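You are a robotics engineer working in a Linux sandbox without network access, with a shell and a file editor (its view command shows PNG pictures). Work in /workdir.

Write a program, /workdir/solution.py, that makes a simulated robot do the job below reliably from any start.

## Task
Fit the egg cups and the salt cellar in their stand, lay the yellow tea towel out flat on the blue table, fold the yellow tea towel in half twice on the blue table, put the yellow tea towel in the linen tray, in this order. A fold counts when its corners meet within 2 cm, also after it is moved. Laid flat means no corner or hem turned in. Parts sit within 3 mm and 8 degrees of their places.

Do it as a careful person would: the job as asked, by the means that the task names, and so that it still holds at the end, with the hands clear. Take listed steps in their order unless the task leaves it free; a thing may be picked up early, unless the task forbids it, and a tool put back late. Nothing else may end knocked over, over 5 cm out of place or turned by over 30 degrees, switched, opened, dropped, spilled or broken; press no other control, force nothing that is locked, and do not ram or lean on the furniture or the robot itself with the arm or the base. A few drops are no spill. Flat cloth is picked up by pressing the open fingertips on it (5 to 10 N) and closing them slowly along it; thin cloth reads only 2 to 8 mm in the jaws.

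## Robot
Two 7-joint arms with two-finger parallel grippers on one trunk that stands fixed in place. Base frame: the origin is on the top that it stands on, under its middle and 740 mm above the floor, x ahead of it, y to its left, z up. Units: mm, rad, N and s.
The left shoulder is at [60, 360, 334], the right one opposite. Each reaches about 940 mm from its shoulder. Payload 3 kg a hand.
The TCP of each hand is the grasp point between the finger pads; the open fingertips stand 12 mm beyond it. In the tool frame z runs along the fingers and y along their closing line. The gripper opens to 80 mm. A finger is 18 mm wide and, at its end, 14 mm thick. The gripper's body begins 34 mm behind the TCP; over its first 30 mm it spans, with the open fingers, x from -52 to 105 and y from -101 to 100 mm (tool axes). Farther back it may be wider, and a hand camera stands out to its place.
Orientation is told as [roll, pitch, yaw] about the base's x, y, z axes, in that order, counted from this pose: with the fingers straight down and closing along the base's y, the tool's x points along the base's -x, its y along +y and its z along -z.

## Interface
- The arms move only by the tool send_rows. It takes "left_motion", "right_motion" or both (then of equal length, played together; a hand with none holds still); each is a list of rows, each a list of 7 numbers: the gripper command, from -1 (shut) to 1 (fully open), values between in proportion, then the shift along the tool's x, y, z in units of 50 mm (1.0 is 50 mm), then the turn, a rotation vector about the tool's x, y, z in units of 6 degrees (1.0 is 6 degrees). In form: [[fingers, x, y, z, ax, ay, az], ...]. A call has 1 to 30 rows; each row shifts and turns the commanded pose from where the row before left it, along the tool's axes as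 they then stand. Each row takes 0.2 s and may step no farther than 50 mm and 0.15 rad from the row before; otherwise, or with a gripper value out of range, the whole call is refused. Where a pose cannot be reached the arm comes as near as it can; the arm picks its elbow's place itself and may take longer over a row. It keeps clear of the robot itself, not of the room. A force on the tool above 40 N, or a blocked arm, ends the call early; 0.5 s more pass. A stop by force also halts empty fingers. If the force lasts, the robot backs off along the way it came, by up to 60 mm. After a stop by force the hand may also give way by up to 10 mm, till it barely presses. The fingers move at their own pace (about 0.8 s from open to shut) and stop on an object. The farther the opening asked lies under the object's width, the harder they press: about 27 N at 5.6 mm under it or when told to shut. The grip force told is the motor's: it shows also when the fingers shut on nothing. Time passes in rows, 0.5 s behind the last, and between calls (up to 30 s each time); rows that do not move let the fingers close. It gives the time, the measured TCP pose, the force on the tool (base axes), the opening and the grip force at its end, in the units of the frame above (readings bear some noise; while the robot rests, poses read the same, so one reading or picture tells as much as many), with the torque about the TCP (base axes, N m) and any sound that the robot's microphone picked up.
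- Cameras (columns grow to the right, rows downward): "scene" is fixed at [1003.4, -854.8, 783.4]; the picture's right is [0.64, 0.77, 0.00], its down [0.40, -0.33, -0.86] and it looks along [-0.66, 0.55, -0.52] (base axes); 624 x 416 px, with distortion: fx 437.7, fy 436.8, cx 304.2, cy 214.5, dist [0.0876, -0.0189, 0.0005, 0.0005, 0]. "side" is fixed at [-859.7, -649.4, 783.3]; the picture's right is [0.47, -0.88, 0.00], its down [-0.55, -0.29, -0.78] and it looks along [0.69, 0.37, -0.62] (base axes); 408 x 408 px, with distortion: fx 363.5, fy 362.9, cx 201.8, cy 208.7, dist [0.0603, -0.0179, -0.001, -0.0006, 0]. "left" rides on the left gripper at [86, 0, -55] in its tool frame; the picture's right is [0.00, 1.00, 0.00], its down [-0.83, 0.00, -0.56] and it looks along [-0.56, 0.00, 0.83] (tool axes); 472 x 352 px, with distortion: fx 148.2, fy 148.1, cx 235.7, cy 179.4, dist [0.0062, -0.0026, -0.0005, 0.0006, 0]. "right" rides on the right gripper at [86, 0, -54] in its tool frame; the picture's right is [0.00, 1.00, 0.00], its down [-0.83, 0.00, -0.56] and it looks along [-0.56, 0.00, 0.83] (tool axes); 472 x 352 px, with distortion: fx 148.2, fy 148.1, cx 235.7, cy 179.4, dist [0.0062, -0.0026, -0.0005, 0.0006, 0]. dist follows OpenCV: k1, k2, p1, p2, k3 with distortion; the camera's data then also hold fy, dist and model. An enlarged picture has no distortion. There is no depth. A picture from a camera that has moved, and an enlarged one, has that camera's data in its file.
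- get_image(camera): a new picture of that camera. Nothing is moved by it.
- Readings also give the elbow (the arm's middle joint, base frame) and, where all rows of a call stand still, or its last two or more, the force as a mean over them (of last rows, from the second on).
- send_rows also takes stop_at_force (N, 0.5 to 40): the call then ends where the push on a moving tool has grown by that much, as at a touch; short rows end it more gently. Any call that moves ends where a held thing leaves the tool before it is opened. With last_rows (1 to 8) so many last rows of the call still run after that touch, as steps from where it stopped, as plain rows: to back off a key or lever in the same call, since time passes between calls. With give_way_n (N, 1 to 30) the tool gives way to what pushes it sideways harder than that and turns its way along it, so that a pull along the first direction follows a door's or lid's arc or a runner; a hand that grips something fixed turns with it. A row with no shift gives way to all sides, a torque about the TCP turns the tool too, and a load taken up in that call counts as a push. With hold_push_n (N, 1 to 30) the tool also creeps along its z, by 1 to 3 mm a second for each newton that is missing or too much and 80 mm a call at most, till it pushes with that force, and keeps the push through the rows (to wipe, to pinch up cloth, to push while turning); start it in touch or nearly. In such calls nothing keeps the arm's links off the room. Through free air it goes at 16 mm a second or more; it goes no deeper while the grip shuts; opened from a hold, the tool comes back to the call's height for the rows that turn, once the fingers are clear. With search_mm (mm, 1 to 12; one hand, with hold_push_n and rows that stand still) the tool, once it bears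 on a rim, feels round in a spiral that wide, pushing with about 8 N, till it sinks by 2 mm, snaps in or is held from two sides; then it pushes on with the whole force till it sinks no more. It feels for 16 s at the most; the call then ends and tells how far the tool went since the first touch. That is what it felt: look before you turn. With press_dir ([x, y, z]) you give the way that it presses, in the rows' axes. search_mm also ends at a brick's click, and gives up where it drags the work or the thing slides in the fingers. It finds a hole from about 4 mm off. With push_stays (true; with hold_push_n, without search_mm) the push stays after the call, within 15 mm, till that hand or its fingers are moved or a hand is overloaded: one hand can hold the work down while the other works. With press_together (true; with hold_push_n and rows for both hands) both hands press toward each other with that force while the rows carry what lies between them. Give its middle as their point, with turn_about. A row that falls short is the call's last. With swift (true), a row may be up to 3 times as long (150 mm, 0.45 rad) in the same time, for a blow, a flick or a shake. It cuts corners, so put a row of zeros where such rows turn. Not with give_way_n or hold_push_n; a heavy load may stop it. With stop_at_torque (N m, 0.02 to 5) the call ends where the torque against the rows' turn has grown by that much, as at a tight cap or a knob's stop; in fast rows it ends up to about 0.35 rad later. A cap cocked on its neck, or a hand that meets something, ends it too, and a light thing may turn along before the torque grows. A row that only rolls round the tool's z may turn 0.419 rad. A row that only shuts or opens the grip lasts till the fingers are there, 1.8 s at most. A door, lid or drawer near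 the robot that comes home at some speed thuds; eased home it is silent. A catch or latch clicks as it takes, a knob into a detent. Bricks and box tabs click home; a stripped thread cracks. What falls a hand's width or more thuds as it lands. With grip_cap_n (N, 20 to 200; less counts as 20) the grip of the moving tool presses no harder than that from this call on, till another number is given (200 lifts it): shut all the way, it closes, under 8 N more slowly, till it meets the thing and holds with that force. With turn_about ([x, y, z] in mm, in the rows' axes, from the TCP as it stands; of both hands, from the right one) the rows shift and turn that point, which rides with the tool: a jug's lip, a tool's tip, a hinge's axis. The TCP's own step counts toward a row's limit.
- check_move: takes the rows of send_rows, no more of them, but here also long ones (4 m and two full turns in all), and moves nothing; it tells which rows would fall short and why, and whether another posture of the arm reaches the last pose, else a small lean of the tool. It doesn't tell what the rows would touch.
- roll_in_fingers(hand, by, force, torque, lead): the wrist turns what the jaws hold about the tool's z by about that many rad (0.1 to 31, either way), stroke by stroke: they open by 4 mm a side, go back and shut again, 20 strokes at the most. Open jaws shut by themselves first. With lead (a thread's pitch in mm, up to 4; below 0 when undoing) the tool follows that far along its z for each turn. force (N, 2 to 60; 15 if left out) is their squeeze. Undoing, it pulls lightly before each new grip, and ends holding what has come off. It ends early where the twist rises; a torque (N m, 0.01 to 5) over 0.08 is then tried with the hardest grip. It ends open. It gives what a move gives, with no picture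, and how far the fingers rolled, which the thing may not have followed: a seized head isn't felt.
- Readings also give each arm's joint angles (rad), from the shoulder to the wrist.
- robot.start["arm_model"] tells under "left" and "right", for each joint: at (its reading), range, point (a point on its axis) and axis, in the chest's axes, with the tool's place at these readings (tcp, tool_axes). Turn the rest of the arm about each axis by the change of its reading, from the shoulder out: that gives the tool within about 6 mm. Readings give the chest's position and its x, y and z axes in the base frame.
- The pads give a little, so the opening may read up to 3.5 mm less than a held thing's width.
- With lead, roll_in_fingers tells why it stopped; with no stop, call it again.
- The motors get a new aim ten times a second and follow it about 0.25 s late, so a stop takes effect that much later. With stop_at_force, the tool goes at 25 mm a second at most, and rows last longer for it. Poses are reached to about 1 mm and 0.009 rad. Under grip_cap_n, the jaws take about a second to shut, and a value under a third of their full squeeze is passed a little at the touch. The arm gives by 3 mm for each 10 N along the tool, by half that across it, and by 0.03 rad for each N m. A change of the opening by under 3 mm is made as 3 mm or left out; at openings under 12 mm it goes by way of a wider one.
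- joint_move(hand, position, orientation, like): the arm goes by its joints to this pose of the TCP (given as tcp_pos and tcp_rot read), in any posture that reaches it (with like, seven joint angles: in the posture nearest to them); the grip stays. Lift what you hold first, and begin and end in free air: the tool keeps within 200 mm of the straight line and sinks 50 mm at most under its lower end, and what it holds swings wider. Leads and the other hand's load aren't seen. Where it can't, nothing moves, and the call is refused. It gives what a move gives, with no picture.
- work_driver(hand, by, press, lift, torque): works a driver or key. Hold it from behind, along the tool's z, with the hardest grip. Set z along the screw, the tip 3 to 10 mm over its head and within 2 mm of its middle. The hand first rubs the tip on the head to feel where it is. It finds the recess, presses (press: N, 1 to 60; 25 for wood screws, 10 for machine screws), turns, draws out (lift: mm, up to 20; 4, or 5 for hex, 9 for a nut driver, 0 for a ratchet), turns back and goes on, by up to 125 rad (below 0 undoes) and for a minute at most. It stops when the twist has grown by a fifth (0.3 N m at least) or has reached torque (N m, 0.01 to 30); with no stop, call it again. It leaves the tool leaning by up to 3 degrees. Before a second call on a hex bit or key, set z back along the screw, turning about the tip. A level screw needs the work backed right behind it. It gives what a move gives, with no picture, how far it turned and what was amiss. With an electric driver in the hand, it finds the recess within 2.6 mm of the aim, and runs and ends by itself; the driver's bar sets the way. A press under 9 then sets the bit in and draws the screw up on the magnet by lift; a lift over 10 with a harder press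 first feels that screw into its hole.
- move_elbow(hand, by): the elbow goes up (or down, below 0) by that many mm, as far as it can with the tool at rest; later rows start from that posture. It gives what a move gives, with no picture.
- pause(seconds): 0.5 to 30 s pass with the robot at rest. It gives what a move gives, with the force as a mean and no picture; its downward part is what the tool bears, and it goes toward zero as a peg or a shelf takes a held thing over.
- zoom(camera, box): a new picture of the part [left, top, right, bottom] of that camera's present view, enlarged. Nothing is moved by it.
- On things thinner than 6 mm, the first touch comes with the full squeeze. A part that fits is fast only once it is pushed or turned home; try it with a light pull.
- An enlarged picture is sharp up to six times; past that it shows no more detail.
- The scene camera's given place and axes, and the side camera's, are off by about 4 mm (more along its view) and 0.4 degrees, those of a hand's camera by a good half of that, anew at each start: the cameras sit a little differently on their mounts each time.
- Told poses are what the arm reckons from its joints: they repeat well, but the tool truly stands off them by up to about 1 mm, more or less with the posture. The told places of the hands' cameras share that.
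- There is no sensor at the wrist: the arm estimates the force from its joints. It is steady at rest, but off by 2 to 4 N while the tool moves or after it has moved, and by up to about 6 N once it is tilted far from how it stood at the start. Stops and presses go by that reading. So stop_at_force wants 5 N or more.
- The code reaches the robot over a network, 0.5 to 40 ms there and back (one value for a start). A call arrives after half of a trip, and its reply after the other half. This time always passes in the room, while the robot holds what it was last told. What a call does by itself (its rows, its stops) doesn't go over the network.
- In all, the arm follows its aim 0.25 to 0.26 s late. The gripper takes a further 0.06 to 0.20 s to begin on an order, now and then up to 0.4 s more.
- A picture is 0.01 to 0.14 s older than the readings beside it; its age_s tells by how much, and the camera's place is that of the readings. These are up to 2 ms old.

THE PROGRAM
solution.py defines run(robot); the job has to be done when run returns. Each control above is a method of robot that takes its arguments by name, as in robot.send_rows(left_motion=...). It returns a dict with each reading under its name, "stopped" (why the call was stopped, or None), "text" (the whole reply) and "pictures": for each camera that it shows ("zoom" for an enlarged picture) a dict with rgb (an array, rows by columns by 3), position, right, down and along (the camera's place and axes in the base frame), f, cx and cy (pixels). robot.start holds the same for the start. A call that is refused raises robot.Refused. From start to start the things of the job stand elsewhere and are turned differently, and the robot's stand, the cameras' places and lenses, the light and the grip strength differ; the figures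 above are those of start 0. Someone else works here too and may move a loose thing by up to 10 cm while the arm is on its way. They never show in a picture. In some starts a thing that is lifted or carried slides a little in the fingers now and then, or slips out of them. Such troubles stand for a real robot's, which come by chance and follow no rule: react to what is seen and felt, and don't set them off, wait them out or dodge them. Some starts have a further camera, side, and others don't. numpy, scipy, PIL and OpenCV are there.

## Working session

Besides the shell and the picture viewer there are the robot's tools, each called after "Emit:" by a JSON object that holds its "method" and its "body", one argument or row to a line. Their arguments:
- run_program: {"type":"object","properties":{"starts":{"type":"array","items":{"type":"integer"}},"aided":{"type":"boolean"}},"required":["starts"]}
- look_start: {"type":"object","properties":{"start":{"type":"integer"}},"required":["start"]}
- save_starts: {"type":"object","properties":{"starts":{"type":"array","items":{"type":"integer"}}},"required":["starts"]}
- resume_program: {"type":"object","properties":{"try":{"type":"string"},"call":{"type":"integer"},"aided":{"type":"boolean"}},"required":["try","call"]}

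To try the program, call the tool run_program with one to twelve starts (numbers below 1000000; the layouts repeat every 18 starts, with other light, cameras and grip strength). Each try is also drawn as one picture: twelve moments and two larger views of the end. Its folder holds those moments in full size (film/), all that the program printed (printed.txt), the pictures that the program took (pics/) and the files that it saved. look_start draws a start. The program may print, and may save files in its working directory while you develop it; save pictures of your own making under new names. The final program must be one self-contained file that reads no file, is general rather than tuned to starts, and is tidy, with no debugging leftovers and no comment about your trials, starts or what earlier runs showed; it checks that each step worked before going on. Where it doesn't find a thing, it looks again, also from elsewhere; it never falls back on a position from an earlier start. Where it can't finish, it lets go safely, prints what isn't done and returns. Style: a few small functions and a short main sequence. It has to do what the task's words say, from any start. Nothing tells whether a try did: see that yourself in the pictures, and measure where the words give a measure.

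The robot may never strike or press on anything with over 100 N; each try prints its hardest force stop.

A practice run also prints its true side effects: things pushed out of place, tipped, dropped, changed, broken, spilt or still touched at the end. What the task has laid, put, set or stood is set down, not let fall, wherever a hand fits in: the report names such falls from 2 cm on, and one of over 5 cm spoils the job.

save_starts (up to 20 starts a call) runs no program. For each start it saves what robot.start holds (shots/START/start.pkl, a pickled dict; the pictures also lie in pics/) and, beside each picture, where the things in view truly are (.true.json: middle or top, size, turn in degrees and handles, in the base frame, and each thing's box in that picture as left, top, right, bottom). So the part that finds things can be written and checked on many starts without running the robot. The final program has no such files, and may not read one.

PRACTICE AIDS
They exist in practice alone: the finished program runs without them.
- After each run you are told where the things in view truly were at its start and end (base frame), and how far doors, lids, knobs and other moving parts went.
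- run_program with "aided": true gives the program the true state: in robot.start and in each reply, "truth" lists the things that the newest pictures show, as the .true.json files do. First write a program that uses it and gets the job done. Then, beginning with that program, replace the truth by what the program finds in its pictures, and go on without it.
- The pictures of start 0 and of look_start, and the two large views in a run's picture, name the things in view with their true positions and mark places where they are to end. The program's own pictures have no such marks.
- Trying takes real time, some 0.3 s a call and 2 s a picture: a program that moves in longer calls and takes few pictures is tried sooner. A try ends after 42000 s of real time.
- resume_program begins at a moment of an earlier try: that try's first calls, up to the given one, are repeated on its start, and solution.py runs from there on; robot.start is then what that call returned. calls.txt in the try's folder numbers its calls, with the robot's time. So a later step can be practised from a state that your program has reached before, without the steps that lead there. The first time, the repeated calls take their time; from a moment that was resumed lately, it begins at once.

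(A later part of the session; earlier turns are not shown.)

```bash
cd /workdir/dev; cat parts/a_motion.py parts/g_main.py
```

```text
import contextlib
import dataclasses
import itertools

import cv2
import numpy as np
from scipy import ndimage, optimize
from scipy.spatial.transform import Rotation

HANDS = ("left", "right")
OTHER = {"left": "right", "right": "left"}
SHOULDER = {"left": np.array([60.0, 360.0, 334.0]), "right": np.array([60.0, -360.0, 334.0])}
SIDE = {"left": 1.0, "right": -1.0}
DOWN = np.diag([-1.0, 1.0, -1.0])
UP = np.array([0.0, 0.0, 1.0])
QUARTERS = np.array([(-1, 1), (1, 1), (1, -1), (-1, -1)], float)
RANDOM = np.random.default_rng(0)


class Trouble(Exception):
    """A step did not work."""


# ---------------------------------------------------------------- geometry

def unit(v):
    v = np.asarray(v, float)
    return v / np.maximum(np.linalg.norm(v, axis=-1, keepdims=True), 1e-9)


def length(v):
    return np.linalg.norm(v, axis=-1)


def heading(angle):
    return np.stack([np.cos(angle), np.sin(angle)], -1)


def angle_of(v):
    return np.arctan2(v[..., 1], v[..., 0])


def across(v):
    """The vector turned a quarter turn to the left."""
    return np.stack([-v[..., 1], v[..., 0]], -1)


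def lifted(xy, z=0.0):
    xy = np.asarray(xy, float)
    return np.concatenate([xy, np.broadcast_to(np.asarray(z, float)[..., None], xy[..., :1].shape)], -1)


def turned(v, angle):
    return np.asarray(v, float) @ np.array([heading(angle), across(heading(angle))])


def lattice(low, high, step):
    return np.dstack(np.meshgrid(*[np.arange(a, b, step) for a, b in zip(low, high)], indexing="ij"))


def wrap(angle, near=0.0, period=2 * np.pi):
    return (angle - near + period / 2) % period + near - period / 2


def pose(xy, z, yaw, lean=(0.0, 0.0)):
    """A hand's pose: the TCP, the heading of its camera, and the way its fingers lean (rad)."""
    return np.array([xy[0], xy[1], z, yaw, lean[0], lean[1]], float)


def shifted(p, dx=0.0, dy=0.0, dz=0.0):
    return p + np.array([dx, dy, dz, 0.0, 0.0, 0.0])


def axes_of(p):
    """The tool's axes, as columns, of one pose or of several."""
    _, _, _, yaw, lean_x, lean_y = np.reshape(p, (-1, 6)).T
    turn = Rotation.from_rotvec(np.c_[lean_y, -lean_x, 0 * yaw]) * Rotation.from_rotvec(yaw[:, None] * UP)
    return (turn.as_matrix() @ DOWN).reshape(*np.shape(p)[:-1], 3, 3)


def bearing(hand, xy):
    """The direction of a point as seen from an arm's foot."""
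    return wrap(angle_of(np.asarray(xy)[..., :2] - SHOULDER[hand][:2]), -0.7)


def wrist_yaw(hand, xy, yaw):
    """The yaw, give or take whole turns, that lies within the wrist's range at that point."""
    return wrap(yaw, bearing(hand, xy) - 0.785 * SIDE[hand])


# ---------------------------------------------------------------- the robot

class Rig:
    """The robot, with the poses and openings that its hands were last told."""

    def __init__(self, robot):
        self.robot = robot
        self.state = robot.start
        self.aim = {h: self.measured(h, bearing(h, self.state[h + "_tcp_pos"]) - 0.785 * SIDE[h]) for h in HANDS}
        self.opening = {h: min(self.width(h), 80.0) if self.width(h) > 15 else 0.0 for h in HANDS}
        self.camera_error = {h: np.zeros(2) for h in HANDS}
        self.last_posture = {}

    def call(self, name, **arguments):
        try:
            reply = getattr(self.robot, name)(**arguments)
        except self.robot.Refused as refusal:
            raise Trouble(f"{name} was refused: {refusal}") from refusal
        if "left_tcp_pos" in reply:
            self.state = reply
        return reply

    def measured(self, hand, near=None):
        axes = Rotation.from_euler("xyz", self.state[hand + "_tcp_rot"]).as_matrix() @ DOWN
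        lean = unit(axes[:2, 2]) * np.arctan2(length(axes[:2, 2]), -axes[2, 2])
        twist = axes_of(pose((0, 0), 0, 0, lean)).T @ axes
        yaw = wrap(np.arctan2(twist[0, 1], twist[0, 0]), self.aim[hand][3] if near is None else near)
        return np.array([*self.state[hand + "_tcp_pos"], yaw, *lean])

    def width(self, hand):
        return self.state[hand + "_width"]

    def force(self, hand):
        return np.array(self.state[hand + "_wrist_force"])

    def holds(self, hand, force=1.0):
        return self.opening[hand] == 0 and self.width(hand) > 1.2 and self.state[hand + "_grip_force"] > force

    def track(self, paths, step, turn=0.14):
        """The poses, one for each row, by which the hands go through their paths in step with each other."""
        track = {h: [self.aim[h]] for h in paths}
        for goals in zip(*paths.values()):
            legs = {h: g - track[h][-1] for h, g in zip(paths, goals)}
            count = max(max(length(d[:3]) / step, length(d[3:]) / turn) for d in legs.values())
            shares = np.linspace(0, 1, max(1, int(np.ceil(count - 1e-6))) + 1)[1:, None]
            for h, d in legs.items():
                track[h] += list(track[h][-1] + shares * d)
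        return {h: np.array(poses[1:]) for h, poses in track.items()}

    def rows(self, track):
        rows = {}
        for h, poses in track.items():
            poses = np.vstack([self.aim[h], poses])
            axes = axes_of(poses)
            back = axes[:-1].transpose(0, 2, 1)
            shifts = (back @ np.diff(poses[:, :3], axis=0)[..., None])[..., 0] / 50
            turns = Rotation.from_matrix(back @ axes[1:]).as_rotvec() / np.radians(6)
            rows[h + "_motion"] = np.c_[np.full(len(shifts), self.opening[h] / 40 - 1), shifts, turns].tolist()
        return rows

    def misses(self, track):
        """How far the hands are from each row of a track."""
        return np.max([length(poses[:, :3] - self.state[h + "_tcp_pos"]) for h, poses in track.items()], axis=0)

    def move(self, paths, step=48.0, **options):
        """Takes each hand through its list of poses. Tells why it stopped early, else None."""
        track = self.track(paths, step)
        for first in range(0, len(self.misses(track)), 30):
            part = {h: poses[first:first + 30] for h, poses in track.items()}
            reply = self.call("send_rows", **self.rows(part), **options)
            allowed = 2.5 if any("short" in key or "reach" in key for key in reply) else 9.0
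            why = reply["stopped"] or ("a row fell short" if self.misses(part)[-1] > allowed else None)
            for h, poses in part.items():
                self.aim[h] = self.measured(h, (self.aim[h][3] + poses[-1, 3]) / 2) if why else poses[-1]
            if why:
                return why
        return None

    def go(self, paths, step=48.0):
        """Like move, but sees to it that the hands arrive."""
        track = self.track(paths, step)
        for _ in range(5):
            why = self.move(track, step)
            rising = all(poses[-1, 2] > self.aim[h][2] + 5 for h, poses in track.items())
            if why and "short" not in why and "left the tool" not in why and not ("force" in why and rising):
                raise Trouble(why)
            misses = self.misses(track)
            if misses[-1] < 4:
                return
            self.aim.update({h: self.measured(h) for h in track})
            track = {h: poses[min(misses.argmin() + 1, len(poses) - 1):] for h, poses in track.items()}
        raise Trouble("a hand cannot get to its place")

    def shift(self, hands, dx=0.0, dy=0.0, dz=0.0, step=48.0):
        self.go({h: [shifted(self.aim[h], dx, dy, dz)] for h in hands}, step)

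    def rise(self, hands, dz, step=14.0):
        """Lifts hands off what they pressed on; that may take more than one try."""
        goals = {h: [shifted(self.aim[h], dz=dz)] for h in hands}
        if self.move(goals, step) and self.move(goals, step):
            self.go(goals, step)

    def given(self, hand):
        return self.measured(hand)[2] - self.aim[hand][2]

    def come_down(self, poses):
        """Brings hands to poses in free air, and reckons their heights from where they then truly stand."""
        self.go({h: [p] for h, p in poses.items()}, step=20.0)
        self.aim.update({h: shifted(self.aim[h], dz=self.given(h)) for h in poses})

    def press(self, depths):
        """Lowers hands in small steps, till the arms give by that much; each millimetre is about 2 N."""
        wanted = {h: depth * (1 - length(self.aim[h][4:]) / 2) + np.clip(self.given(h), -1.0, 0.8) for h, depth in depths.items()}
        most = {h: self.force(h)[2] + 1 + 2 * depth for h, depth in depths.items()}
        for _ in range(12):
            steps = {h: np.clip(wanted[h] - self.given(h), 0, 1.5 - length(self.aim[h][4:])) * (self.force(h)[2] < most[h]) for h in depths}
            if max(steps.values()) < 0.4:
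                break
            if why := self.move({h: [shifted(self.aim[h], dz=-d)] for h, d in steps.items()}, 0.4):
                return why
        return None

    def raise_elbows(self, hands=HANDS):
        """Brings back up the elbows that have swung out to a side."""
        for h in hands:
            elbow = (self.state[h + "_elbow"] - SHOULDER[h])[:2]
            if abs(across(heading(bearing(h, self.aim[h]))) @ elbow) > 35:
                self.call("move_elbow", hand=h, by=200)

    def jaws(self, openings, drift=None):
        """Takes the fingers through lists of openings; the hands drift by so much for each millimetre of these."""
        rows = {h: [] for h in openings}
        for h, widths in openings.items():
            for width in widths:
                shift = drift[h] * (width - self.opening[h]) if drift else np.zeros(3)
                rows[h].append([float(width) / 40 - 1, *(shift @ axes_of(self.aim[h]) / 50).tolist(), 0, 0, 0])
                self.opening[h], self.aim[h] = float(width), shifted(self.aim[h], *shift)
        why = self.call("send_rows", **{h + "_motion": r for h, r in rows.items()})["stopped"]
        if why:
            self.aim.update({h: self.measured(h) for h in rows})
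            self.opening.update({h: min(self.width(h), 80.0) for h in rows if self.state[h + "_grip_force"] < 2})
        return why

    def can(self, paths):
        try:
            return "short" not in self.call("check_move", **self.rows(self.track(paths, 400.0, 1.2)))["text"]
        except Trouble:
            return False

    def grip(self, hands, opening):
        return self.jaws({h: [opening] for h in hands})


# ---------------------------------------------------------------- the job

ROUNDS = 10


def find_towel(rig, table, attempt):
    """The towel on the blue table, fetched there if need be, and the way in which to look for a corner of it."""
    try:
        patch = survey(rig, table)
        if patch.area > 12000:
            folded = min(patch.misfit(TWICE_FOLDED), patch.misfit(ONCE_FOLDED)) < 30
            return patch, (1.0, 1.0) if folded else heading(2.4 * attempt - 1.6)
    except Trouble:
        pass
    rest(rig, table, "left")
    fetch_towel(rig, table)
    return survey(rig, table), (1.0, 0.25)


def drop_towel(rig, table):
    """Puts down what the hands hold of the towel, in the middle of the table, and lifts them."""
    held = [h for h in HANDS if rig.holds(h)]
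    for h in set(HANDS) - set(held):
        with contextlib.suppress(Trouble):
            rig.grip([h], 40.0)
            rig.rise([h], max(0.0, 160 - rig.aim[h][2]), 24.0)
            if held:
                rest(rig, table, h)
    if held:
        with contextlib.suppress(Trouble):
            lift(rig, table, held, 300)
            for x, z in ((200.0, 330), (90.0, 120)):
                pair = table.pair(np.array([x, MIDDLE]), min(hold(rig, table)[1], 300) if len(held) > 1 else 0, z)
                rig.go({h: [pair[h]] for h in held}, 36.0)
        with contextlib.suppress(Trouble):
            let_go(rig, table, held)
        rig.grip(held, 40.0)


def put_towel_away(rig, table):
    """Lays the towel out, folds it twice and puts it in the tray; if anything goes wrong, it begins again."""
    for attempt in range(ROUNDS):
        try:
            if attempt:
                empty_tray(rig, table)
            slide_tray(rig, table, TRAY_ASIDE)
            patch = flatten(rig, table, *find_towel(rig, table, attempt), from_scratch=attempt % 2 == 0)
            patch = fold_again(rig, table, fold_once(rig, table, patch))
            draw_to_edge(rig, table, patch)
            load_tray(rig, table)
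            return check_folds(check_tray(rig, table))
        except (Trouble, ValueError, IndexError) as trouble:
            print("Beginning again with the towel, because", trouble)
            drop_towel(rig, table)
    raise Trouble("the towel is not folded and in the tray")


def run(robot):
    rig = Rig(robot)
    table = find_table(rig)
    try:
        fill_stand(rig, table)
        see_tray(rig, table)
        home = np.r_[table.tray]
        try:
            put_towel_away(rig, table)
        finally:
            slide_tray(rig, table, (160.0, 280.0, home[2]), home)
        check_tray(rig, table)
    except Trouble as trouble:
        print("The job is not done:", trouble)
        drop_towel(rig, table)
```

```bash
cd /workdir/dev; sed -n 300,445p parts/f2_towel.py; cat parts/d_table.py
```

```text
        point = tip + (24 + 8 * attempt) * inward
        radial = angle_of(point - foot)
        yaw = radial + np.clip(wrap(angle_of(inward) - radial, 0, np.pi), -0.6, 0.6)
        rig.go({hand: [table.pose(hand, point, 170, yaw)]})
        if not pinch(rig, table, {hand: (point, across(heading(yaw)))}, 56.0, layers=2, wary=True) and carry_over(rig, table):
            return let_go(rig, table, [hand], 80.0, (-45.0, 0.0))
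        rig.grip([hand], 56.0)
        lift(rig, table, [hand], 200)
    raise Trouble("the towel cannot be picked up")


def carry_over(rig, table):
    """Lifts the towel clear of everything, and draws it over the front edge. Tells whether it came off its heap."""
    hand = "right"
    out, radius = heading(bearing(hand, rig.aim[hand])), length(rig.aim[hand][:2] - SHOULDER[hand][:2])
    lift(rig, table, [hand], 200)
    rig.go({hand: [pose(SHOULDER[hand][:2] + out * r, z, rig.aim[hand][3], out * lean)
                   for r, z, lean in ((max(340, radius - 60), 480, 0.1), (400, 740, 0.5))]})
    if not rig.holds(hand):
        return False
    rig.raise_elbows([hand])
    swing(rig, hand, table.pose(hand, (FRONT + 45, -70), 700, 1.2, True), 440, 750)
    rig.go({hand: [table.pose(hand, xy, z, 1.2, z > 100) for xy, z in
                   (((FRONT + 55, 120), 450), ((FRONT + 50, 150), 330), ((60, 50), 390), ((25, 40), 130))]}, step=42.0)
    check_hold(rig, [hand])
    return True


def stretch_diagonal(rig, table, slack_span):
    """Lifts the towel by the two ends that the hands hold, and tells how far apart these are."""
    lift(rig, table, HANDS, 120)
    follow(rig, [table.pair(np.array([190.0, MIDDLE]), slack_span, 370)])
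    rig.raise_elbows()
    return stretch(rig, table, 580)


def lay_flaps(rig, table, span):
    """Lays the towel down as it hangs between two ends, drawing it in over the front edge to spread its flaps."""
    lay(rig, table, span - 12, [(FRONT + 45, 370), (FRONT + 45, 175), (FRONT - 15, 150), (120, 75), (65, 60)], FLAPS_MIDDLE)
    rig.raise_elbows()


def find_tail(rig, table):
    """The end of the towel that trails from the left hand, or None if it hangs too short for the right one."""
    with contextlib.suppress(Trouble):
        tail = survey(rig, table, ["right"], FAR_LEFT)
        if tail.points[:, 1].min() < 215:
            return tail
    return None


def hold_corners(rig, table, patch, way):
    """Gets opposite corners into the hands and lays the towel down from them. Hanging, its lowest point is a corner."""
    for attempt in range(5):
        if patch.farthest(way, 22.0)[1] < -20:
            rest(rig, table, "right")
        else:
            rig.go({"right": [table.pose("right", (230, -260), 330, np.pi / 2, True)]})
        take_tip(rig, table, "left", way, 0.0, patch)
        lift(rig, table, ["left"], 150)
        rig.go({"left": [table.pose("left", xy, z, -1.0, True) for xy, z in (((200, 60), 480), ((230, -40), 670))]})
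        rig.raise_elbows(["left"])
        rig.go({"left": [table.pose("left", xy, z, -1.0, True) for xy, z in (((235, -50), 610), ((130, 350), 340))]}, 40.0)
        check_hold(rig, ["left"])
        tail = find_tail(rig, table)
        if tail is None:
            rest(rig, table, "right")
            rig.go({"left": [table.pose("left", xy, z, -1.0, True) for xy, z in (((200, -40), 340), ((200, 230), 110))]}, 40.0)
            let_go(rig, table, ["left"])
            patch, way = survey(rig, table), (0.25, -1.0)
            continue
        take_tip(rig, table, "right", (0.25, -1.0), FAR_LEFT, tail)
        span = stretch_diagonal(rig, table, 320)
        lay_flaps(rig, table, span)
        if span > 550:
            return
        let_go(rig, table)
        patch, way = survey(rig, table), (1.0, 0.3 - 0.6 * (attempt % 2))
    raise Trouble("two corners of the towel cannot be got")


def upper_flap(patch):
    """The side of the upper of the two flaps: its checks run on where the two overlap, and it is seldom much shorter."""
    tips = {h: patch.farthest(FLAP_WAYS[h], 22.0) for h in HANDS}
    overlap = patch.checks((tips["left"] + tips["right"]) / 2 - [130, 0])
    lengths = {h: patch.points[SIDE[h] * (patch.points[:, 1] - FLAPS_MIDDLE) > 70, 0].max(initial=0) for h in HANDS}
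    return min(HANDS, key=lambda h: abs(patch.checks(tips[h] - [48, -14 * SIDE[h]]) - overlap) - lengths[h] / 78)


def choose_flap(rig, table):
    """The hand that is to take its flap. If the arms hide the flaps, the right hand lets go to look at them."""
    field = lifted(table.at(lattice((130, FLAPS_MIDDLE - 110), (330, FLAPS_MIDDLE + 111), 10.0)))
    views = fixed_views(rig, square(table.at((220, MIDDLE)), 230, 0))
    if top_view(views, field)[1].mean() > 0.9:
        return upper_flap(towel_in(views, table))
    let_go(rig, table, ["right"])
    if upper_flap(survey(rig, table, ["right"], FAR_LEFT)) == "right":
        return "right"
    take_tip(rig, table, "right", (-0.2, -1.0), MIDDLE, toward=table.of(rig.aim["left"]))
    return "left"


def lay_out_by_flap(rig, table, hand):
    """One hand gives up its end of the diagonal for the flap on its side. The two then hold a long edge."""
    let_go(rig, table, [hand])
    take_tip(rig, table, hand, FLAP_WAYS[hand], MIDDLE, toward=table.of(rig.aim[OTHER[hand]]))
    check_hold(rig)
    lay_out(rig, table)


def trailing_area(rig, table, hand):
    """How much of the towel a hand sees lying on the table, well behind it."""
    with contextlib.suppress(Trouble):
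        patch = towel_in([look(rig, hand)], table)
        return patch.area * (patch.points[:, 0] < table.of(rig.aim[hand])[0] - 85).mean()
    return 0.0


def lay_out(rig, table):
    """Lets the towel hang from the long hem between the hands, and draws it out till that is over the front edge."""
    lift(rig, table, HANDS, 90)
    for z in (230, 390)[int(hold(rig, table)[0][0] > 190):]:
        follow(rig, [table.pair(np.array([200.0, MIDDLE]), min(hold(rig, table)[1], 430), z)])
        straighten(rig, table)
    span = stretch(rig, table, 496) - 14
    if span < 375:
        raise Trouble("the hands do not hold the long edge of the towel")
    lay(rig, table, span, [(0, 390), (-20, 355), (30, 318), (245, 142)])
    if min(trailing_area(rig, table, h) for h in HANDS) < 2500:
        raise Trouble("the towel hangs twisted")
    lay(rig, table, span, [(330, 72), (FRONT + 25, 32)])
    rig.grip(HANDS, 30.0)
    rig.rise(HANDS, 30)


def pinch_corners(rig, table, patch, ends, beside=14, depths=(0, 5, 12)):
    """Takes the long hem that far beside a corner with each of these hands. One that misses tries again, farther in."""
    along = {h: unit(patch.tips[3 - k] - patch.tips[k]) for h, k in ends.items()}
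    inward, hands = {h: across(along[h]) * (-1) ** k for h, k in ends.items()}, list(ends)
    for deeper in depths:
        points = {h: patch.tips[ends[h]] + along[h] * (beside + deeper) + inward[h] * (18 + deeper) for h in hands}
        spots = {h: (on_bare_table(table, points[h]), inward[h]) for h in hands}
        rig.go({h: [table.pose(h, spots[h][0], 130, angle_of(along[h]))] for h in hands})
        hands = pinch(rig, table, spots, 50.0 + deeper, roll=0.025)
        if not hands:
            return True


# ---------------------------------------------------------------- the table

TABLE_HALF = np.array([375.0, 625.0])
TRAY_HALF = np.array([162.5, 117.5])
TABLE = Box(TABLE_HALF, (-25.0, 0.0), False)
TRAY = Box(TRAY_HALF, (12.0, 30.0), True)
STAND = Box((66.0, 66.0), (0.0, 16.0), True)


def tip_drop(p):
    """How far the fingertips stand under the TCP."""
    return 12 * np.cos(length(p[..., 4:])) + 9 * np.sin(abs(dot(p[..., 4:], heading(p[..., 3]))[..., 0]))


def strain(hand, poses):
    """By how much poses leave the arm too folded, too stretched, or with its elbow far behind the shoulder."""
    along = axes_of(poses)[..., 2]
    flange = poses[..., :3] - HAND * along - SHOULDER[hand]
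    wrist = flange - WRIST * unit(flange - dot(flange, along) * along)
    span = length(wrist)
    bend = np.arccos(np.clip((span ** 2 + 327 ** 2 - 393 ** 2) / (654 * span), -1, 1))
    elbow = 327 * np.cos(np.arctan2(wrist[..., 2], length(wrist[..., :2])) + bend)
    return np.maximum(0, np.maximum(236 - span, span - 675)) + np.maximum(0, -110 - elbow)


class Table:
    """The blue table, with a frame of its own: x toward its front edge, y along it to the left."""

    def __init__(self, centre, angle):
        self.centre, self.angle = np.asarray(centre, float), angle
        self.obstacles = MAST_BALLS
        self.tray = self.stand = None
        self.eased = np.zeros(2)
        self.shunned = {h: [] for h in HANDS}
        self.failed_poses = []

    @property
    def axes(self):
        return np.array([heading(self.angle), across(heading(self.angle))])

    def set_front(self, left, right):
        """Moves the frame a little, so that the front edge goes through two of its points."""
        middle, way = self.at((left + right) / 2), (left - right) @ self.axes
        self.angle = angle_of(-across(way))
        self.centre = middle - np.array([TABLE_HALF[0], (left[1] + right[1]) / 2]) @ self.axes

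    def at(self, xy):
        return self.centre + np.asarray(xy, float) @ self.axes

    def of(self, point):
        return (np.asarray(point, float)[..., :2] - self.centre) @ self.axes.T

    def pose(self, hand, xy, z, yaw, free=False, lean=(0.0, 0.0)):
        """A pose with no more lean, beside the given one, than the arm needs: along its heading or, if free, along the arm."""
        xy = self.at(xy)
        yaw = wrist_yaw(hand, xy, yaw + self.angle)
        leans = np.arange(-0.62 - min(z, 200) / 500, 0.36 + min(z, 400) / 450, 0.02).round(2)
        leans = np.r_[0.0, leans]
        poses = np.tile(pose(xy, z, yaw), (len(leans), 1))
        poses[:, 4:] = leans[:, None] * heading(bearing(hand, xy) if free else yaw) + np.asarray(lean) @ self.axes
        crowding = np.maximum(0, 8 - gap(hand_balls(poses[:, :3], axes_of(poses)), self.obstacles))
        return poses[np.argmin(strain(hand, poses) + 3 * crowding + 10 * abs(leans))]

    def pair(self, centre, span, z, turn=0.0):
        """Poses of the hands face to face: side by side, or after a quarter turn with the left one nearer."""
        way = heading(np.pi / 2 + turn) * span / 2
        poses = {h: self.pose(h, centre + SIDE[h] * way, z, turn - SIDE[h] * np.pi / 2, z > 100 or centre[0] > 300) for h in HANDS}
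        return {h: p if span > 260 or p[4:].any() else np.r_[p[:4], 0.08 * heading(p[3])] for h, p in poses.items()}


def find_table(rig):
    """The table, on which both arms stand, and the tray on it."""
    views = [View(picture, rig.state, name if name in HANDS else None) for name, picture in rig.robot.start["pictures"].items()]
    centre, angle, _ = TABLE.find(views, lambda grid, angle: np.minimum(
        *[inside(SHOULDER[h][:2], grid, angle, TABLE_HALF) for h in HANDS]) > 20)
    table = Table(centre, angle)
    centre, angle, _ = TRAY.find(views, lambda grid, _: inside(table.of(grid), 0, 0, TABLE_HALF) > 100)
    table.tray = table.of(centre), wrap(angle - table.angle, 0, np.pi)
    return table


def follow(rig, pairs, step=48.0):
    rig.go({h: [pair[h] for pair in pairs] for h in pairs[0]}, step)


def lift(rig, table, hands, z, step=48.0):
    """Takes hands straight up, if they are lower than that."""
    low = [h for h in hands if rig.aim[h][2] < z - 1]
    poses = {h: table.pose(h, table.of(rig.aim[h]), z, rig.aim[h][3] - table.angle) for h in low}
    if low:
        rig.go({h: [np.r_[p[:3], rig.aim[h][3], p[4:]]] for h, p in poses.items()}, step)


def swing(rig, hand, goal, radius, z):
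    """Takes a hand to a pose on an arc round its own foot."""
    start = rig.aim[hand]
    first, last = bearing(hand, start), bearing(hand, goal)
    shares = np.linspace(0, 1, int(abs(last - first) / 0.45) + 2)[1:-1]
    lean = np.clip((z - 450) / 550, 0, 0.55)
    arc = [pose(SHOULDER[hand][:2] + heading(b) * radius, z, start[3] + (goal[3] - start[3]) * k, heading(b) * lean)
           for k, b in zip(shares, first + (last - first) * shares)]
    rig.go({hand: arc + [goal]})
    rig.raise_elbows([hand])


def top_view(views, points):
    """The colours at a grid of points, each from the views that look down on it most steeply, less the table's."""
    total, weights = 0.0, 1e-12
    for view in views:
        colour, seen = view.sample(points)
        if seen.sum() > 50:
            bare = seen & (colour[..., 1] < np.percentile(colour[seen, 1], 15) + 0.1)
            weight = seen * unit(view.position - points)[..., 2] ** 12
            total, weights = total + weight[..., None] * (colour - np.median(colour[bare], axis=0)), weights + weight
    return (total / np.atleast_3d(weights) + np.zeros(points.shape)).astype(np.float32), weights > 1e-9


def disc(radius):
    return cv2.getStructuringElement(cv2.MORPH_ELLIPSE, (2 * radius + 1, 2 * radius + 1))


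def main_part(mask, weights):
    """The connected part of a mask that has the most weight, with its holes filled."""
    labels, count = ndimage.label(mask)
    if not count:
        return mask > 0
    return ndimage.binary_fill_holes(labels == 1 + np.argmax(ndimage.sum(weights, labels, range(1, count + 1))))
```

```bash
cd /workdir/dev; cat clothdev.py; cat cupdev.py | head -80; cat e41.py e30.py; head -30 ../runs/095_start263/rep.txt | cut -c1-260
```

```text
def true_tray(T):
    if 'linen tray inside' not in Dev.truth: return np.r_[T.tray]
    t=Dev.truth['linen tray inside'][0]; return np.r_[T.of(t['top']),wrap(np.radians(t["yaw"])-T.angle+np.pi/2,T.tray[1] if T.tray else 0.7,np.pi)]
def sizes(p): c=p.corners; return S([length(c[i]-c[i-1]) for i in range(4)])
def w_survey(p,rig,T,hands=HANDS,*a,**k):
    c=tc()
    if len(hands)<2: return
    if p.area>.62*TOWEL.prod():
        k=[np.argmin(length(c[:,:2]-x)) for x in p.corners]; log('corners',S(c))
        rep('F#%d'%Dev.n,'z'+S(c[k,2]),'off'+S(length(c[k,:2]-p.corners)),'tip'+S(length(p.tips-p.corners)),'m%d'%p.misfit(TOWEL),'FLAT'*bool(p.is_flat()))
    else: rep('sv#%d'%Dev.n,'A%.2f'%(p.area/TOWEL.prod()),*([sizes(p),'m%d'%min(p.misfit(TWICE_FOLDED),p.misfit(ONCE_FOLDED))] if 'fold' in Dev.tag or 'load' in Dev.tag else []))
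watch('survey',w_survey)
watch('pinch',lambda r,rig,T,spots,*a,**k: rep('p'+Dev.tag.replace('pinch_','')[:3],*['%s%s/%d'%(h[0],rig.width(h),rig.state[h+'_grip_force']) if rig.width(h)>1.2 else h[0]+'X' for h in spots]))
watch('stretch',lambda r,*a: rep('span',int(r)))
_pt=pinch_tip
def pinch_tip(rig,T,h,p,tip,*a):
    log('tip',S(tip)); rep('e%d a%d'%(length(tc()[:,:2]-tip).min(),np.degrees(p.angles[length(p.edge-tip).argmin()]))); return _pt(rig,T,h,p,tip,*a)
watch('pinch_tip'); watch('stroke',lambda r,*a: rep('ramp' if len(a)<6 else 'in')); watch('lay_out',lambda *a: rep('out'))
watch('see_tray',lambda r,rig,T: log('tray',S(np.r_[T.tray]*[1,1,57.3]),'err',F1((np.r_[T.tray]-true_tray(T))*[1,1,57.3])))
watch('slide_tray',lambda r,rig,T,*a: rep('tray #%d'%Dev.n,S(true_tray(T)*[1,1,57.3])))
watch('check_cameras',lambda r,rig,T: rep('cam',*[F1(rig.camera_error[h]) for h in HANDS]))
def w_pm(rig,T,p):
    c=tc()[:,:2]; m=[(c[i]+c[i-1])/2 for i in range(4)]; log('mid err',F1(nearest(np.array(m),p.near)-p.near),F1(nearest(np.array(m),p.far)-p.far)); return _pm(rig,T,p)
_pm=pinch_middle; pinch_middle=w_pm
def close_ups(rig,T,tag):
    old=Dev.tag; Dev.tag=tag; c=tc()
    m=c.mean(0)[:2]; h=min(HANDS,key=lambda h: length(T.of(rig.aim[h])-m))
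    if rig.aim[h][2]>200: look(rig,h,square(T.at(m),50,8))
    Dev.tag=old
_fo=fold_once
def fold_once(rig,T,p):
    try: return _fo(rig,T,p)
    finally: rep('FOLD1',S(sorted(eval(gaps()))[:2])); log(S(tc()))
watch('load_tray',lambda r,rig,T: (snap(rig,'loaded',T.tray[0],0,220),0))
for n in 'fetch_towel hold_corners choose_flap lay_out_by_flap pinch_corners pinch_middle take_right_edge hang_over_edge grip_edge fold_once fold_again drop_towel'.split(): watch(n)
_rd=relay_by_diagonal
def relay_by_diagonal(rig,T,p,s): rep('DIAG',s[0]); return _rd(rig,T,p,s)
watch('relay_by_diagonal')
watch('flatten',lambda r,rig,*a,**k: snap(rig,'flat'))
_ft=find_table
def find_table(rig): Dev.table=_ft(rig); return Dev.table
def truth_of(kind): return np.array([t['centre'] for t in Dev.truth['banded egg cup' if kind is CUP else 'blue salt cellar']])
def true_stand(): t=Dev.truth['egg cup stand'][0]; return np.array(t['centre'][:2]),np.radians(t['yaw'])
def perr(kind,xy): P=truth_of(kind)[:,:2]; return (nearest(P,xy)-xy)
def F1(a): return str(np.round(np.asarray(a,float),1).tolist()).replace(' ','')
def w_sp(st,rig,T,*a):
    rep('survey #%d t%d'%(Dev.n,rig.state['t']),st.whole,'stand',S(st.stand[0]-true_stand()[0]),'seated',len(st.seated),*['%s%d'%(('c' if p.kind is CUP else 's')+'L'*(p.lie is not None),length(perr(p.kind,p.xy))) for p in st.loose+st.fallen])
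watch('survey_parts',w_sp)
watch('look_closely',lambda r,rig,h,p,reach: log('close',F1(perr(p.kind,r)),F1(r-p.xy)))
watch('take_part',lambda r,rig,p,re: log('took',re.hand,'cost',int(re.cost),'w',rig.width(re.hand)))
watch('round_edge',lambda r,v,g,reach,z,rad,*a: log('edge',rad,F1(r-g),'true',F1(nearest(holes_of(true_stand(),CUP if rad>15 else SALT),r)-r if z==STAND_TOP else perr(CUP if rad>15 else SALT,r))))
watch('refit_stand',lambda r,rig,h,st: log('refit',F1(st.stand[0]-true_stand()[0]),F1(np.degrees(wrap(st.stand[1]-true_stand()[1],0,np.pi/2)))))
def w_seat(r,rig,st,kind,re):
    P=truth_of(kind); k=np.argmin(length(P[:,:2]-re.low[:2])); rep('seat #%d'%Dev.n,re.hand[0],'p%.1f'%length(re.low[4:]),len(st.seated),'off %.0f z%d'%(length(holes_of(true_stand(),kind)-P[k,:2]).min(),P[k,2]))
watch('seat_part',w_seat)
watch('set_down',lambda r,rig,h,kind,low: rep('set_down #%d'%Dev.n,h[0],'p%.1f'%length(low[4:])))
watch('ease_stand',lambda r,rig,T,st: log("eased",T.eased))
_mp=move_part
def move_part(rig,T,st,part,moves):
    moves=sorted(moves,key=lambda m:m[0]); log('options',[(t.hand[0],round(length(t.low[4:]),1),round(length(p.low[4:]),1),int(min(t.cost,999)),int(min(p.cost,999)),d) for c,t,p,d in moves[:6]])
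    r=_mp(rig,T,st,part,moves)
    if not r: rep('no move',S(T.of(part.xy)))
    return r
watch('move_part'); watch('pick_up_fallen')
_fl=Kind.fit_lying
def fit_lying(self,V,g):
    l,s=_fl(self,V,g); t=min(Dev.truth['banded egg cup' if self is CUP else 'blue salt cellar'],key=lambda t:length(t['centre']-l[:3]))
    rep('lie',self.name[-3:],S(Dev.table.of(l)),'%.2f'%s,'err',S(l[:3]-t['centre']),'h%d'%np.degrees(wrap(l[3]-np.radians(t['yaw']+90),0,np.pi)),'rise %d/%d'%(np.degrees(l[4]),90-t['tilt'])); return l,s
Kind.fit_lying=fit_lying
watch('travel',lambda r,*a: r or log('NO WAY'))
def print(*a): rep('P#%d'%Dev.n,*a)
def print(*a): rep('P#%d'%Dev.n,*a)
_fs=fill_stand
def fill_stand(rig,T):
    try: _fs(rig,T)
    except Trouble as e: rep('PARTS FAILED'); T.stand=true_stand(); rest(rig,T,'left')
SURVEYS=11
def stack(): c=tc(); c=c[np.argsort(c[:,2])]; return 'G%d x%s y%s z%s'%(max(eval(gaps())),S(c[:,0]-c[0,0]),S(c[:,1]-c[0,1]),S(c[:,2]))
_fo2=fold_once
def fold_once(rig,T,p):
    Dev.trace=1
    try: return _fo2(rig,T,p)
    except Trouble: Dev.trace=0; raise
_fa2=fold_again
def fold_again(rig,T,p):
    try: p=_fa2(rig,T,p)
    except Trouble: Dev.trace=0; raise
    finally: rep('F2',stack())
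    return p
watch('draw_to_edge'); watch('twice_folded',lambda r,*a: Dev.tag=='load_tray' and rep('DR',stack(),S(r.corners[[0,3]])))
watch('load_tray',lambda *a: (setattr(Dev,'trace',0),rep('LD',stack())))
class Enough(BaseException): pass
_c3=Rig.call
def capped(self,name,**k):
    if Dev.n>=CAP: rep('CAP'); raise KeyError('cap')
    return _c3(self,name,**k)
Rig.call=capped; CAP=800
ROUNDS=4
watch('towel_in_tray',lambda p,v,T: rep('intray',sizes(p),'m%d'%p.misfit(TWICE_FOLDED),'curl'+S(p.curls),S(p.points.min(0)),S(p.points.max(0))))
watch('empty_tray')
def _ck(r,rig,T):
    rep('CHECK',stack()); c=tc().mean(0); old=Dev.tag; Dev.tag='loose'; look(rig,'left',square(T.at(c[:2]+[-35,35]),75,10)); Dev.tag=old
watch('check_tray',_ck)
_run=run
@guarded
def run(robot):
    _run(robot); rig=Rig(robot); snap(rig,'end',Dev.table.tray[0],0,220); tell('END',gaps(),'t',int(Dev.time))
_dc=Rig.call
def dc(self,name,**k):
    r=_dc(self,name,**k); Dev.time=r.get('t',getattr(Dev,'time',0)); return r
Rig.call=dc
watch('take_right_edge',lambda r,rig,*a: rep('grips',rig.width('left'),rig.width('right')))
survey #5 t13 True stand [-1,2] seated 0 c1 c1 c0 c1 s1
seat #22 r p0.4 1 off 0 z34
seat #41 r p0.2 2 off 0 z34
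seat #62 r p0.2 3 off 1 z34
seat #83 r p0.2 4 off 1 z34
seat #102 r p0.4 5 off 1 z43
survey #104 t151 True stand [-2,2] seated 5
tray #118 [183,511,0]
pfet r3.9/30
sv#152 A0.27
e3 a108
ptip l2.7/19
e1 a101
ptip r2.7/22
span 580
WRONG
flap l
e3 a115
ptip l2.7/19
span 477
trail 19004
out
F#225 z[1,-71,-58,8] off[6,8,27,6] tip[4,1,4,7] m5 
in
F#235 z[1,1,9,8] off[5,3,6,6] tip[2,5,3,11] m5 
cam [2.5,-0.0] [0.1,-1.5]
ramp
ramp
F#262 z[1,1,9,8] off[4,4,3,6] tip[3,3,5,11] m6 
!50 N  #272 pinch_corners
```

```bash
cd /workdir/dev; sed -n 30,200p ../runs/095_start263/rep.txt | cut -c1-200 | tr '\n' '|'; echo; grep -n "grip_edge" ../runs/095_start263/log.txt | head -30 | cut -c1-260; cat lg.sh; cat build.sh; ls *.py | tr '\n' ' '
```

```text
!50 N  #272 pinch_corners|pcor lX r2.3/29|pcor lX|pcor lX|F#317 z[1,2,9,8] off[4,4,3,5] tip[6,3,6,8] m4 |ramp|ramp|F#340 z[1,2,9,6] off[5,4,4,6] tip[5,4,4,9] m4 |pcor lX r2.0/28|pcor l2.3/22|span 463|trail 28908|out|F#383 z[1,-52,-53,7] off[0,20,20,4] tip[3,2,10,5] m4 |in|F#393 z[1,2,1,6] off[3,2,3,5] tip[1,5,6,5] m5 FLAT|pmid l2.3/30 r2.7/22|sv#421 A0.48 [359,252,362,223] m4|FOLD1 [6,10]|ptak l2.3/29|grips 2.3 2.7|sv#451 A0.25 [179,250,182,239] m1|F2 G13 x[0,10,0,0] y[0,-2,6,2] z[1,2,3,8]|tray #472 [2,103,90]|sv#478 A0.23 [179,235,185,216] m3|DR G13 x[0,11,0,8] y[0,-1,6,-1] z[1,1,3,8] [[136,175],[163,-2]]|ptak l3.5/27|!57 N  #493 grip_edge|!60 N  #494 grip_edge|!59 N  #495 grip_edge|!50 N  #496 grip_edge|!55 N  #497 grip_edge|P#497 Beginning again with the towel, because a hand cannot get to its place|!57 N  #498 drop_towel|!64 N  #499 drop_towel|!47 N  #500 drop_towel|!48 N  #501 drop_towel|!46 N  #502 drop_towel|!49 N  #503 drop_towel|!55 N  #504 drop_towel|!64 N  #505 drop_towel|!49 N  #515 empty_tray|intray [5,132,21,124] m110 curl[3,13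,20,5] [-149,-178] [-6,-143]|tray #529 [178,510,0]|sv#536 A0.11|e63 a129|ptip l2.0/30|e5 a111|ptip r2.7/22|span 478|sv#574 A0.34|e83 a86|ptip l2.7/13|e2 a108|ptip r2.7/19|span 503|sv#617 A0.46|e4 a100|ptip l2.3/22|e3 a106|ptip r2.3/30|span 579|flap r|e4 a111|ptip r2.3/29|span 460|trail 20140|out|F#689 z[5,-52,-58,9] off[3,17,20,5] tip[5,1,1,4] m4 |in|F#699 z[4,1,1,7] off[3,5,2,2] tip[5,4,7,2] m4 FLAT|pmid l2.3/30 r2.7/19|sv#725 A0.50 [362,255,363,230] m4|FOLD1 [3,7]|ptak l2.0/30|!46 N  #740 grip_edge|!57 N  #741 grip_edge|!54 N  #742 grip_edge|!56 N  #743 grip_edge|!52 N  #744 grip_edge|F2 G358 x[0,-2,-44,-43] y[0,-2,353,349] z[-5,-3,1,7]|P#744 Beginning again with the towel, because a hand cannot get to its place|!56 N  #745 drop_towel|!47 N  #746 drop_towel|!65 N  #747 drop_towel|!57 N  #748 drop_towel|!49 N  #749 drop_towel|!58 N  #750 drop_towel|!54 N  #751 drop_towel|!50 N  #752 drop_towel|!60 N  #766 empty_tray|tray #771 [178,510,0]|sv#777 A0.52|e7 a114|ptip l3.5/12|e78 a148|CAP|CAP|EXC #800 KeyError('cap') ['run', 'g', 'slide_tray', 'rest', 'move', 'dc', 'capped']|
697:>> grip_edge
823:>> grip_edge
831:REP !57 N  #493 grip_edge
834:REP !60 N  #494 grip_edge
837:REP !59 N  #495 grip_edge
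840:REP !50 N  #496 grip_edge
843:REP !55 N  #497 grip_edge
1402:>> grip_edge
1410:REP !46 N  #740 grip_edge
1413:REP !57 N  #741 grip_edge
1416:REP !54 N  #742 grip_edge
1419:REP !56 N  #743 grip_edge
1422:REP !52 N  #744 grip_edge
#!/bin/bash
# lg.sh run start from to [keep-q]
awk -v a="#$3" -v b="#$(($4+1))" '$1==a{p=1} $1==b{p=0} p' ../runs/$1_start$2/log.txt | grep -v '^   C\|^>> travel\|^corners\|^\[\[' | sed -E "s/send_rows t [0-9.]* //; s/joint_mov t [0-9.]*/J/; s/ e\[[^]]*\]//g; $([ -z "$5" ] && echo 's/ q\[[^]]*\]//g;') s/([0-9]{2})\.[0-9]([] ])/\1\2/g" | cut -c1-${6:-200}
#!/bin/bash
cd /workdir/dev; cat parts/*.py devlib.py "$@" > ../solution.py; (cd /tmp; python3 -c "import runpy; runpy.run_path('/workdir/solution.py'); print('loads')"); date
cat.py clothdev.py cupdev.py cv.py devlib.py e1.py e10.py e11.py e12.py e13.py e14.py e15.py e16.py e17.py e18.py e19.py e2.py e20.py e21.py e22.py e23.py e24.py e25.py e26.py e27.py e28.py e29.py e3.py e30.py e31.py e32.py e33.py e34.py e35.py e36.py e37.py e38.py e39.py e4.py e40.py e41.py e42.py e43.py e45.py e46.py e47.py e48.py e49.py e5.py e50.py e51.py e52.py e53.py e54.py e6.py e7.py e8.py e9.py ed1.py ed2.py ed3.py ed70.py ed71.py ed86.py fallen.py flatset.py iron.py k.py lay.py ld.py lib0.py m1.py m2.py mock.py mont.py o.py p1.py p2.py p3.py p4.py p5.py p_common.py pat.py place.py resume.py sub.py sweep.py sweep2.py t1.py t10.py t100.py t101.py t102.py t103.py t104.py t105.py t106.py t107.py t11.py t12.py t13.py t14.py t16.py t17.py t18.py t19.py t2.py t20.py t21.py t22.py t23.py t24.py t25.py t26.py t27.py t28.py t29.py t3.py t30.py t31.py t32.py t33.py t34.py t35.py t36.py t37.py t38.py t39.py t4.py t40.py t41.py t42.py t43.py t44.py t47.py t48.py t49.py t5.py t50.py t51.py t52.py t53.py t54.py t55.py t56.py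 t57.py t58.py t59.py t6.py t60.py t61.py t62.py t63.py t64.py t65.py t66.py t67.py t7.py t70.py t71.py t72.py t73.py t74.py t75.py t76.py t77.py t78.py t79.py t8.py t80.py t81.py t82.py t83.py t84.py t85.py t9.py t90.py t91.py t92.py t95.py t96.py t97.py t98.py t99.py t9b.py t_col.py t_h.py t_ik.py t_o.py t_v.py tr.py trace.py tv.py util.py x_common.py y_common.py z_common.py 
```

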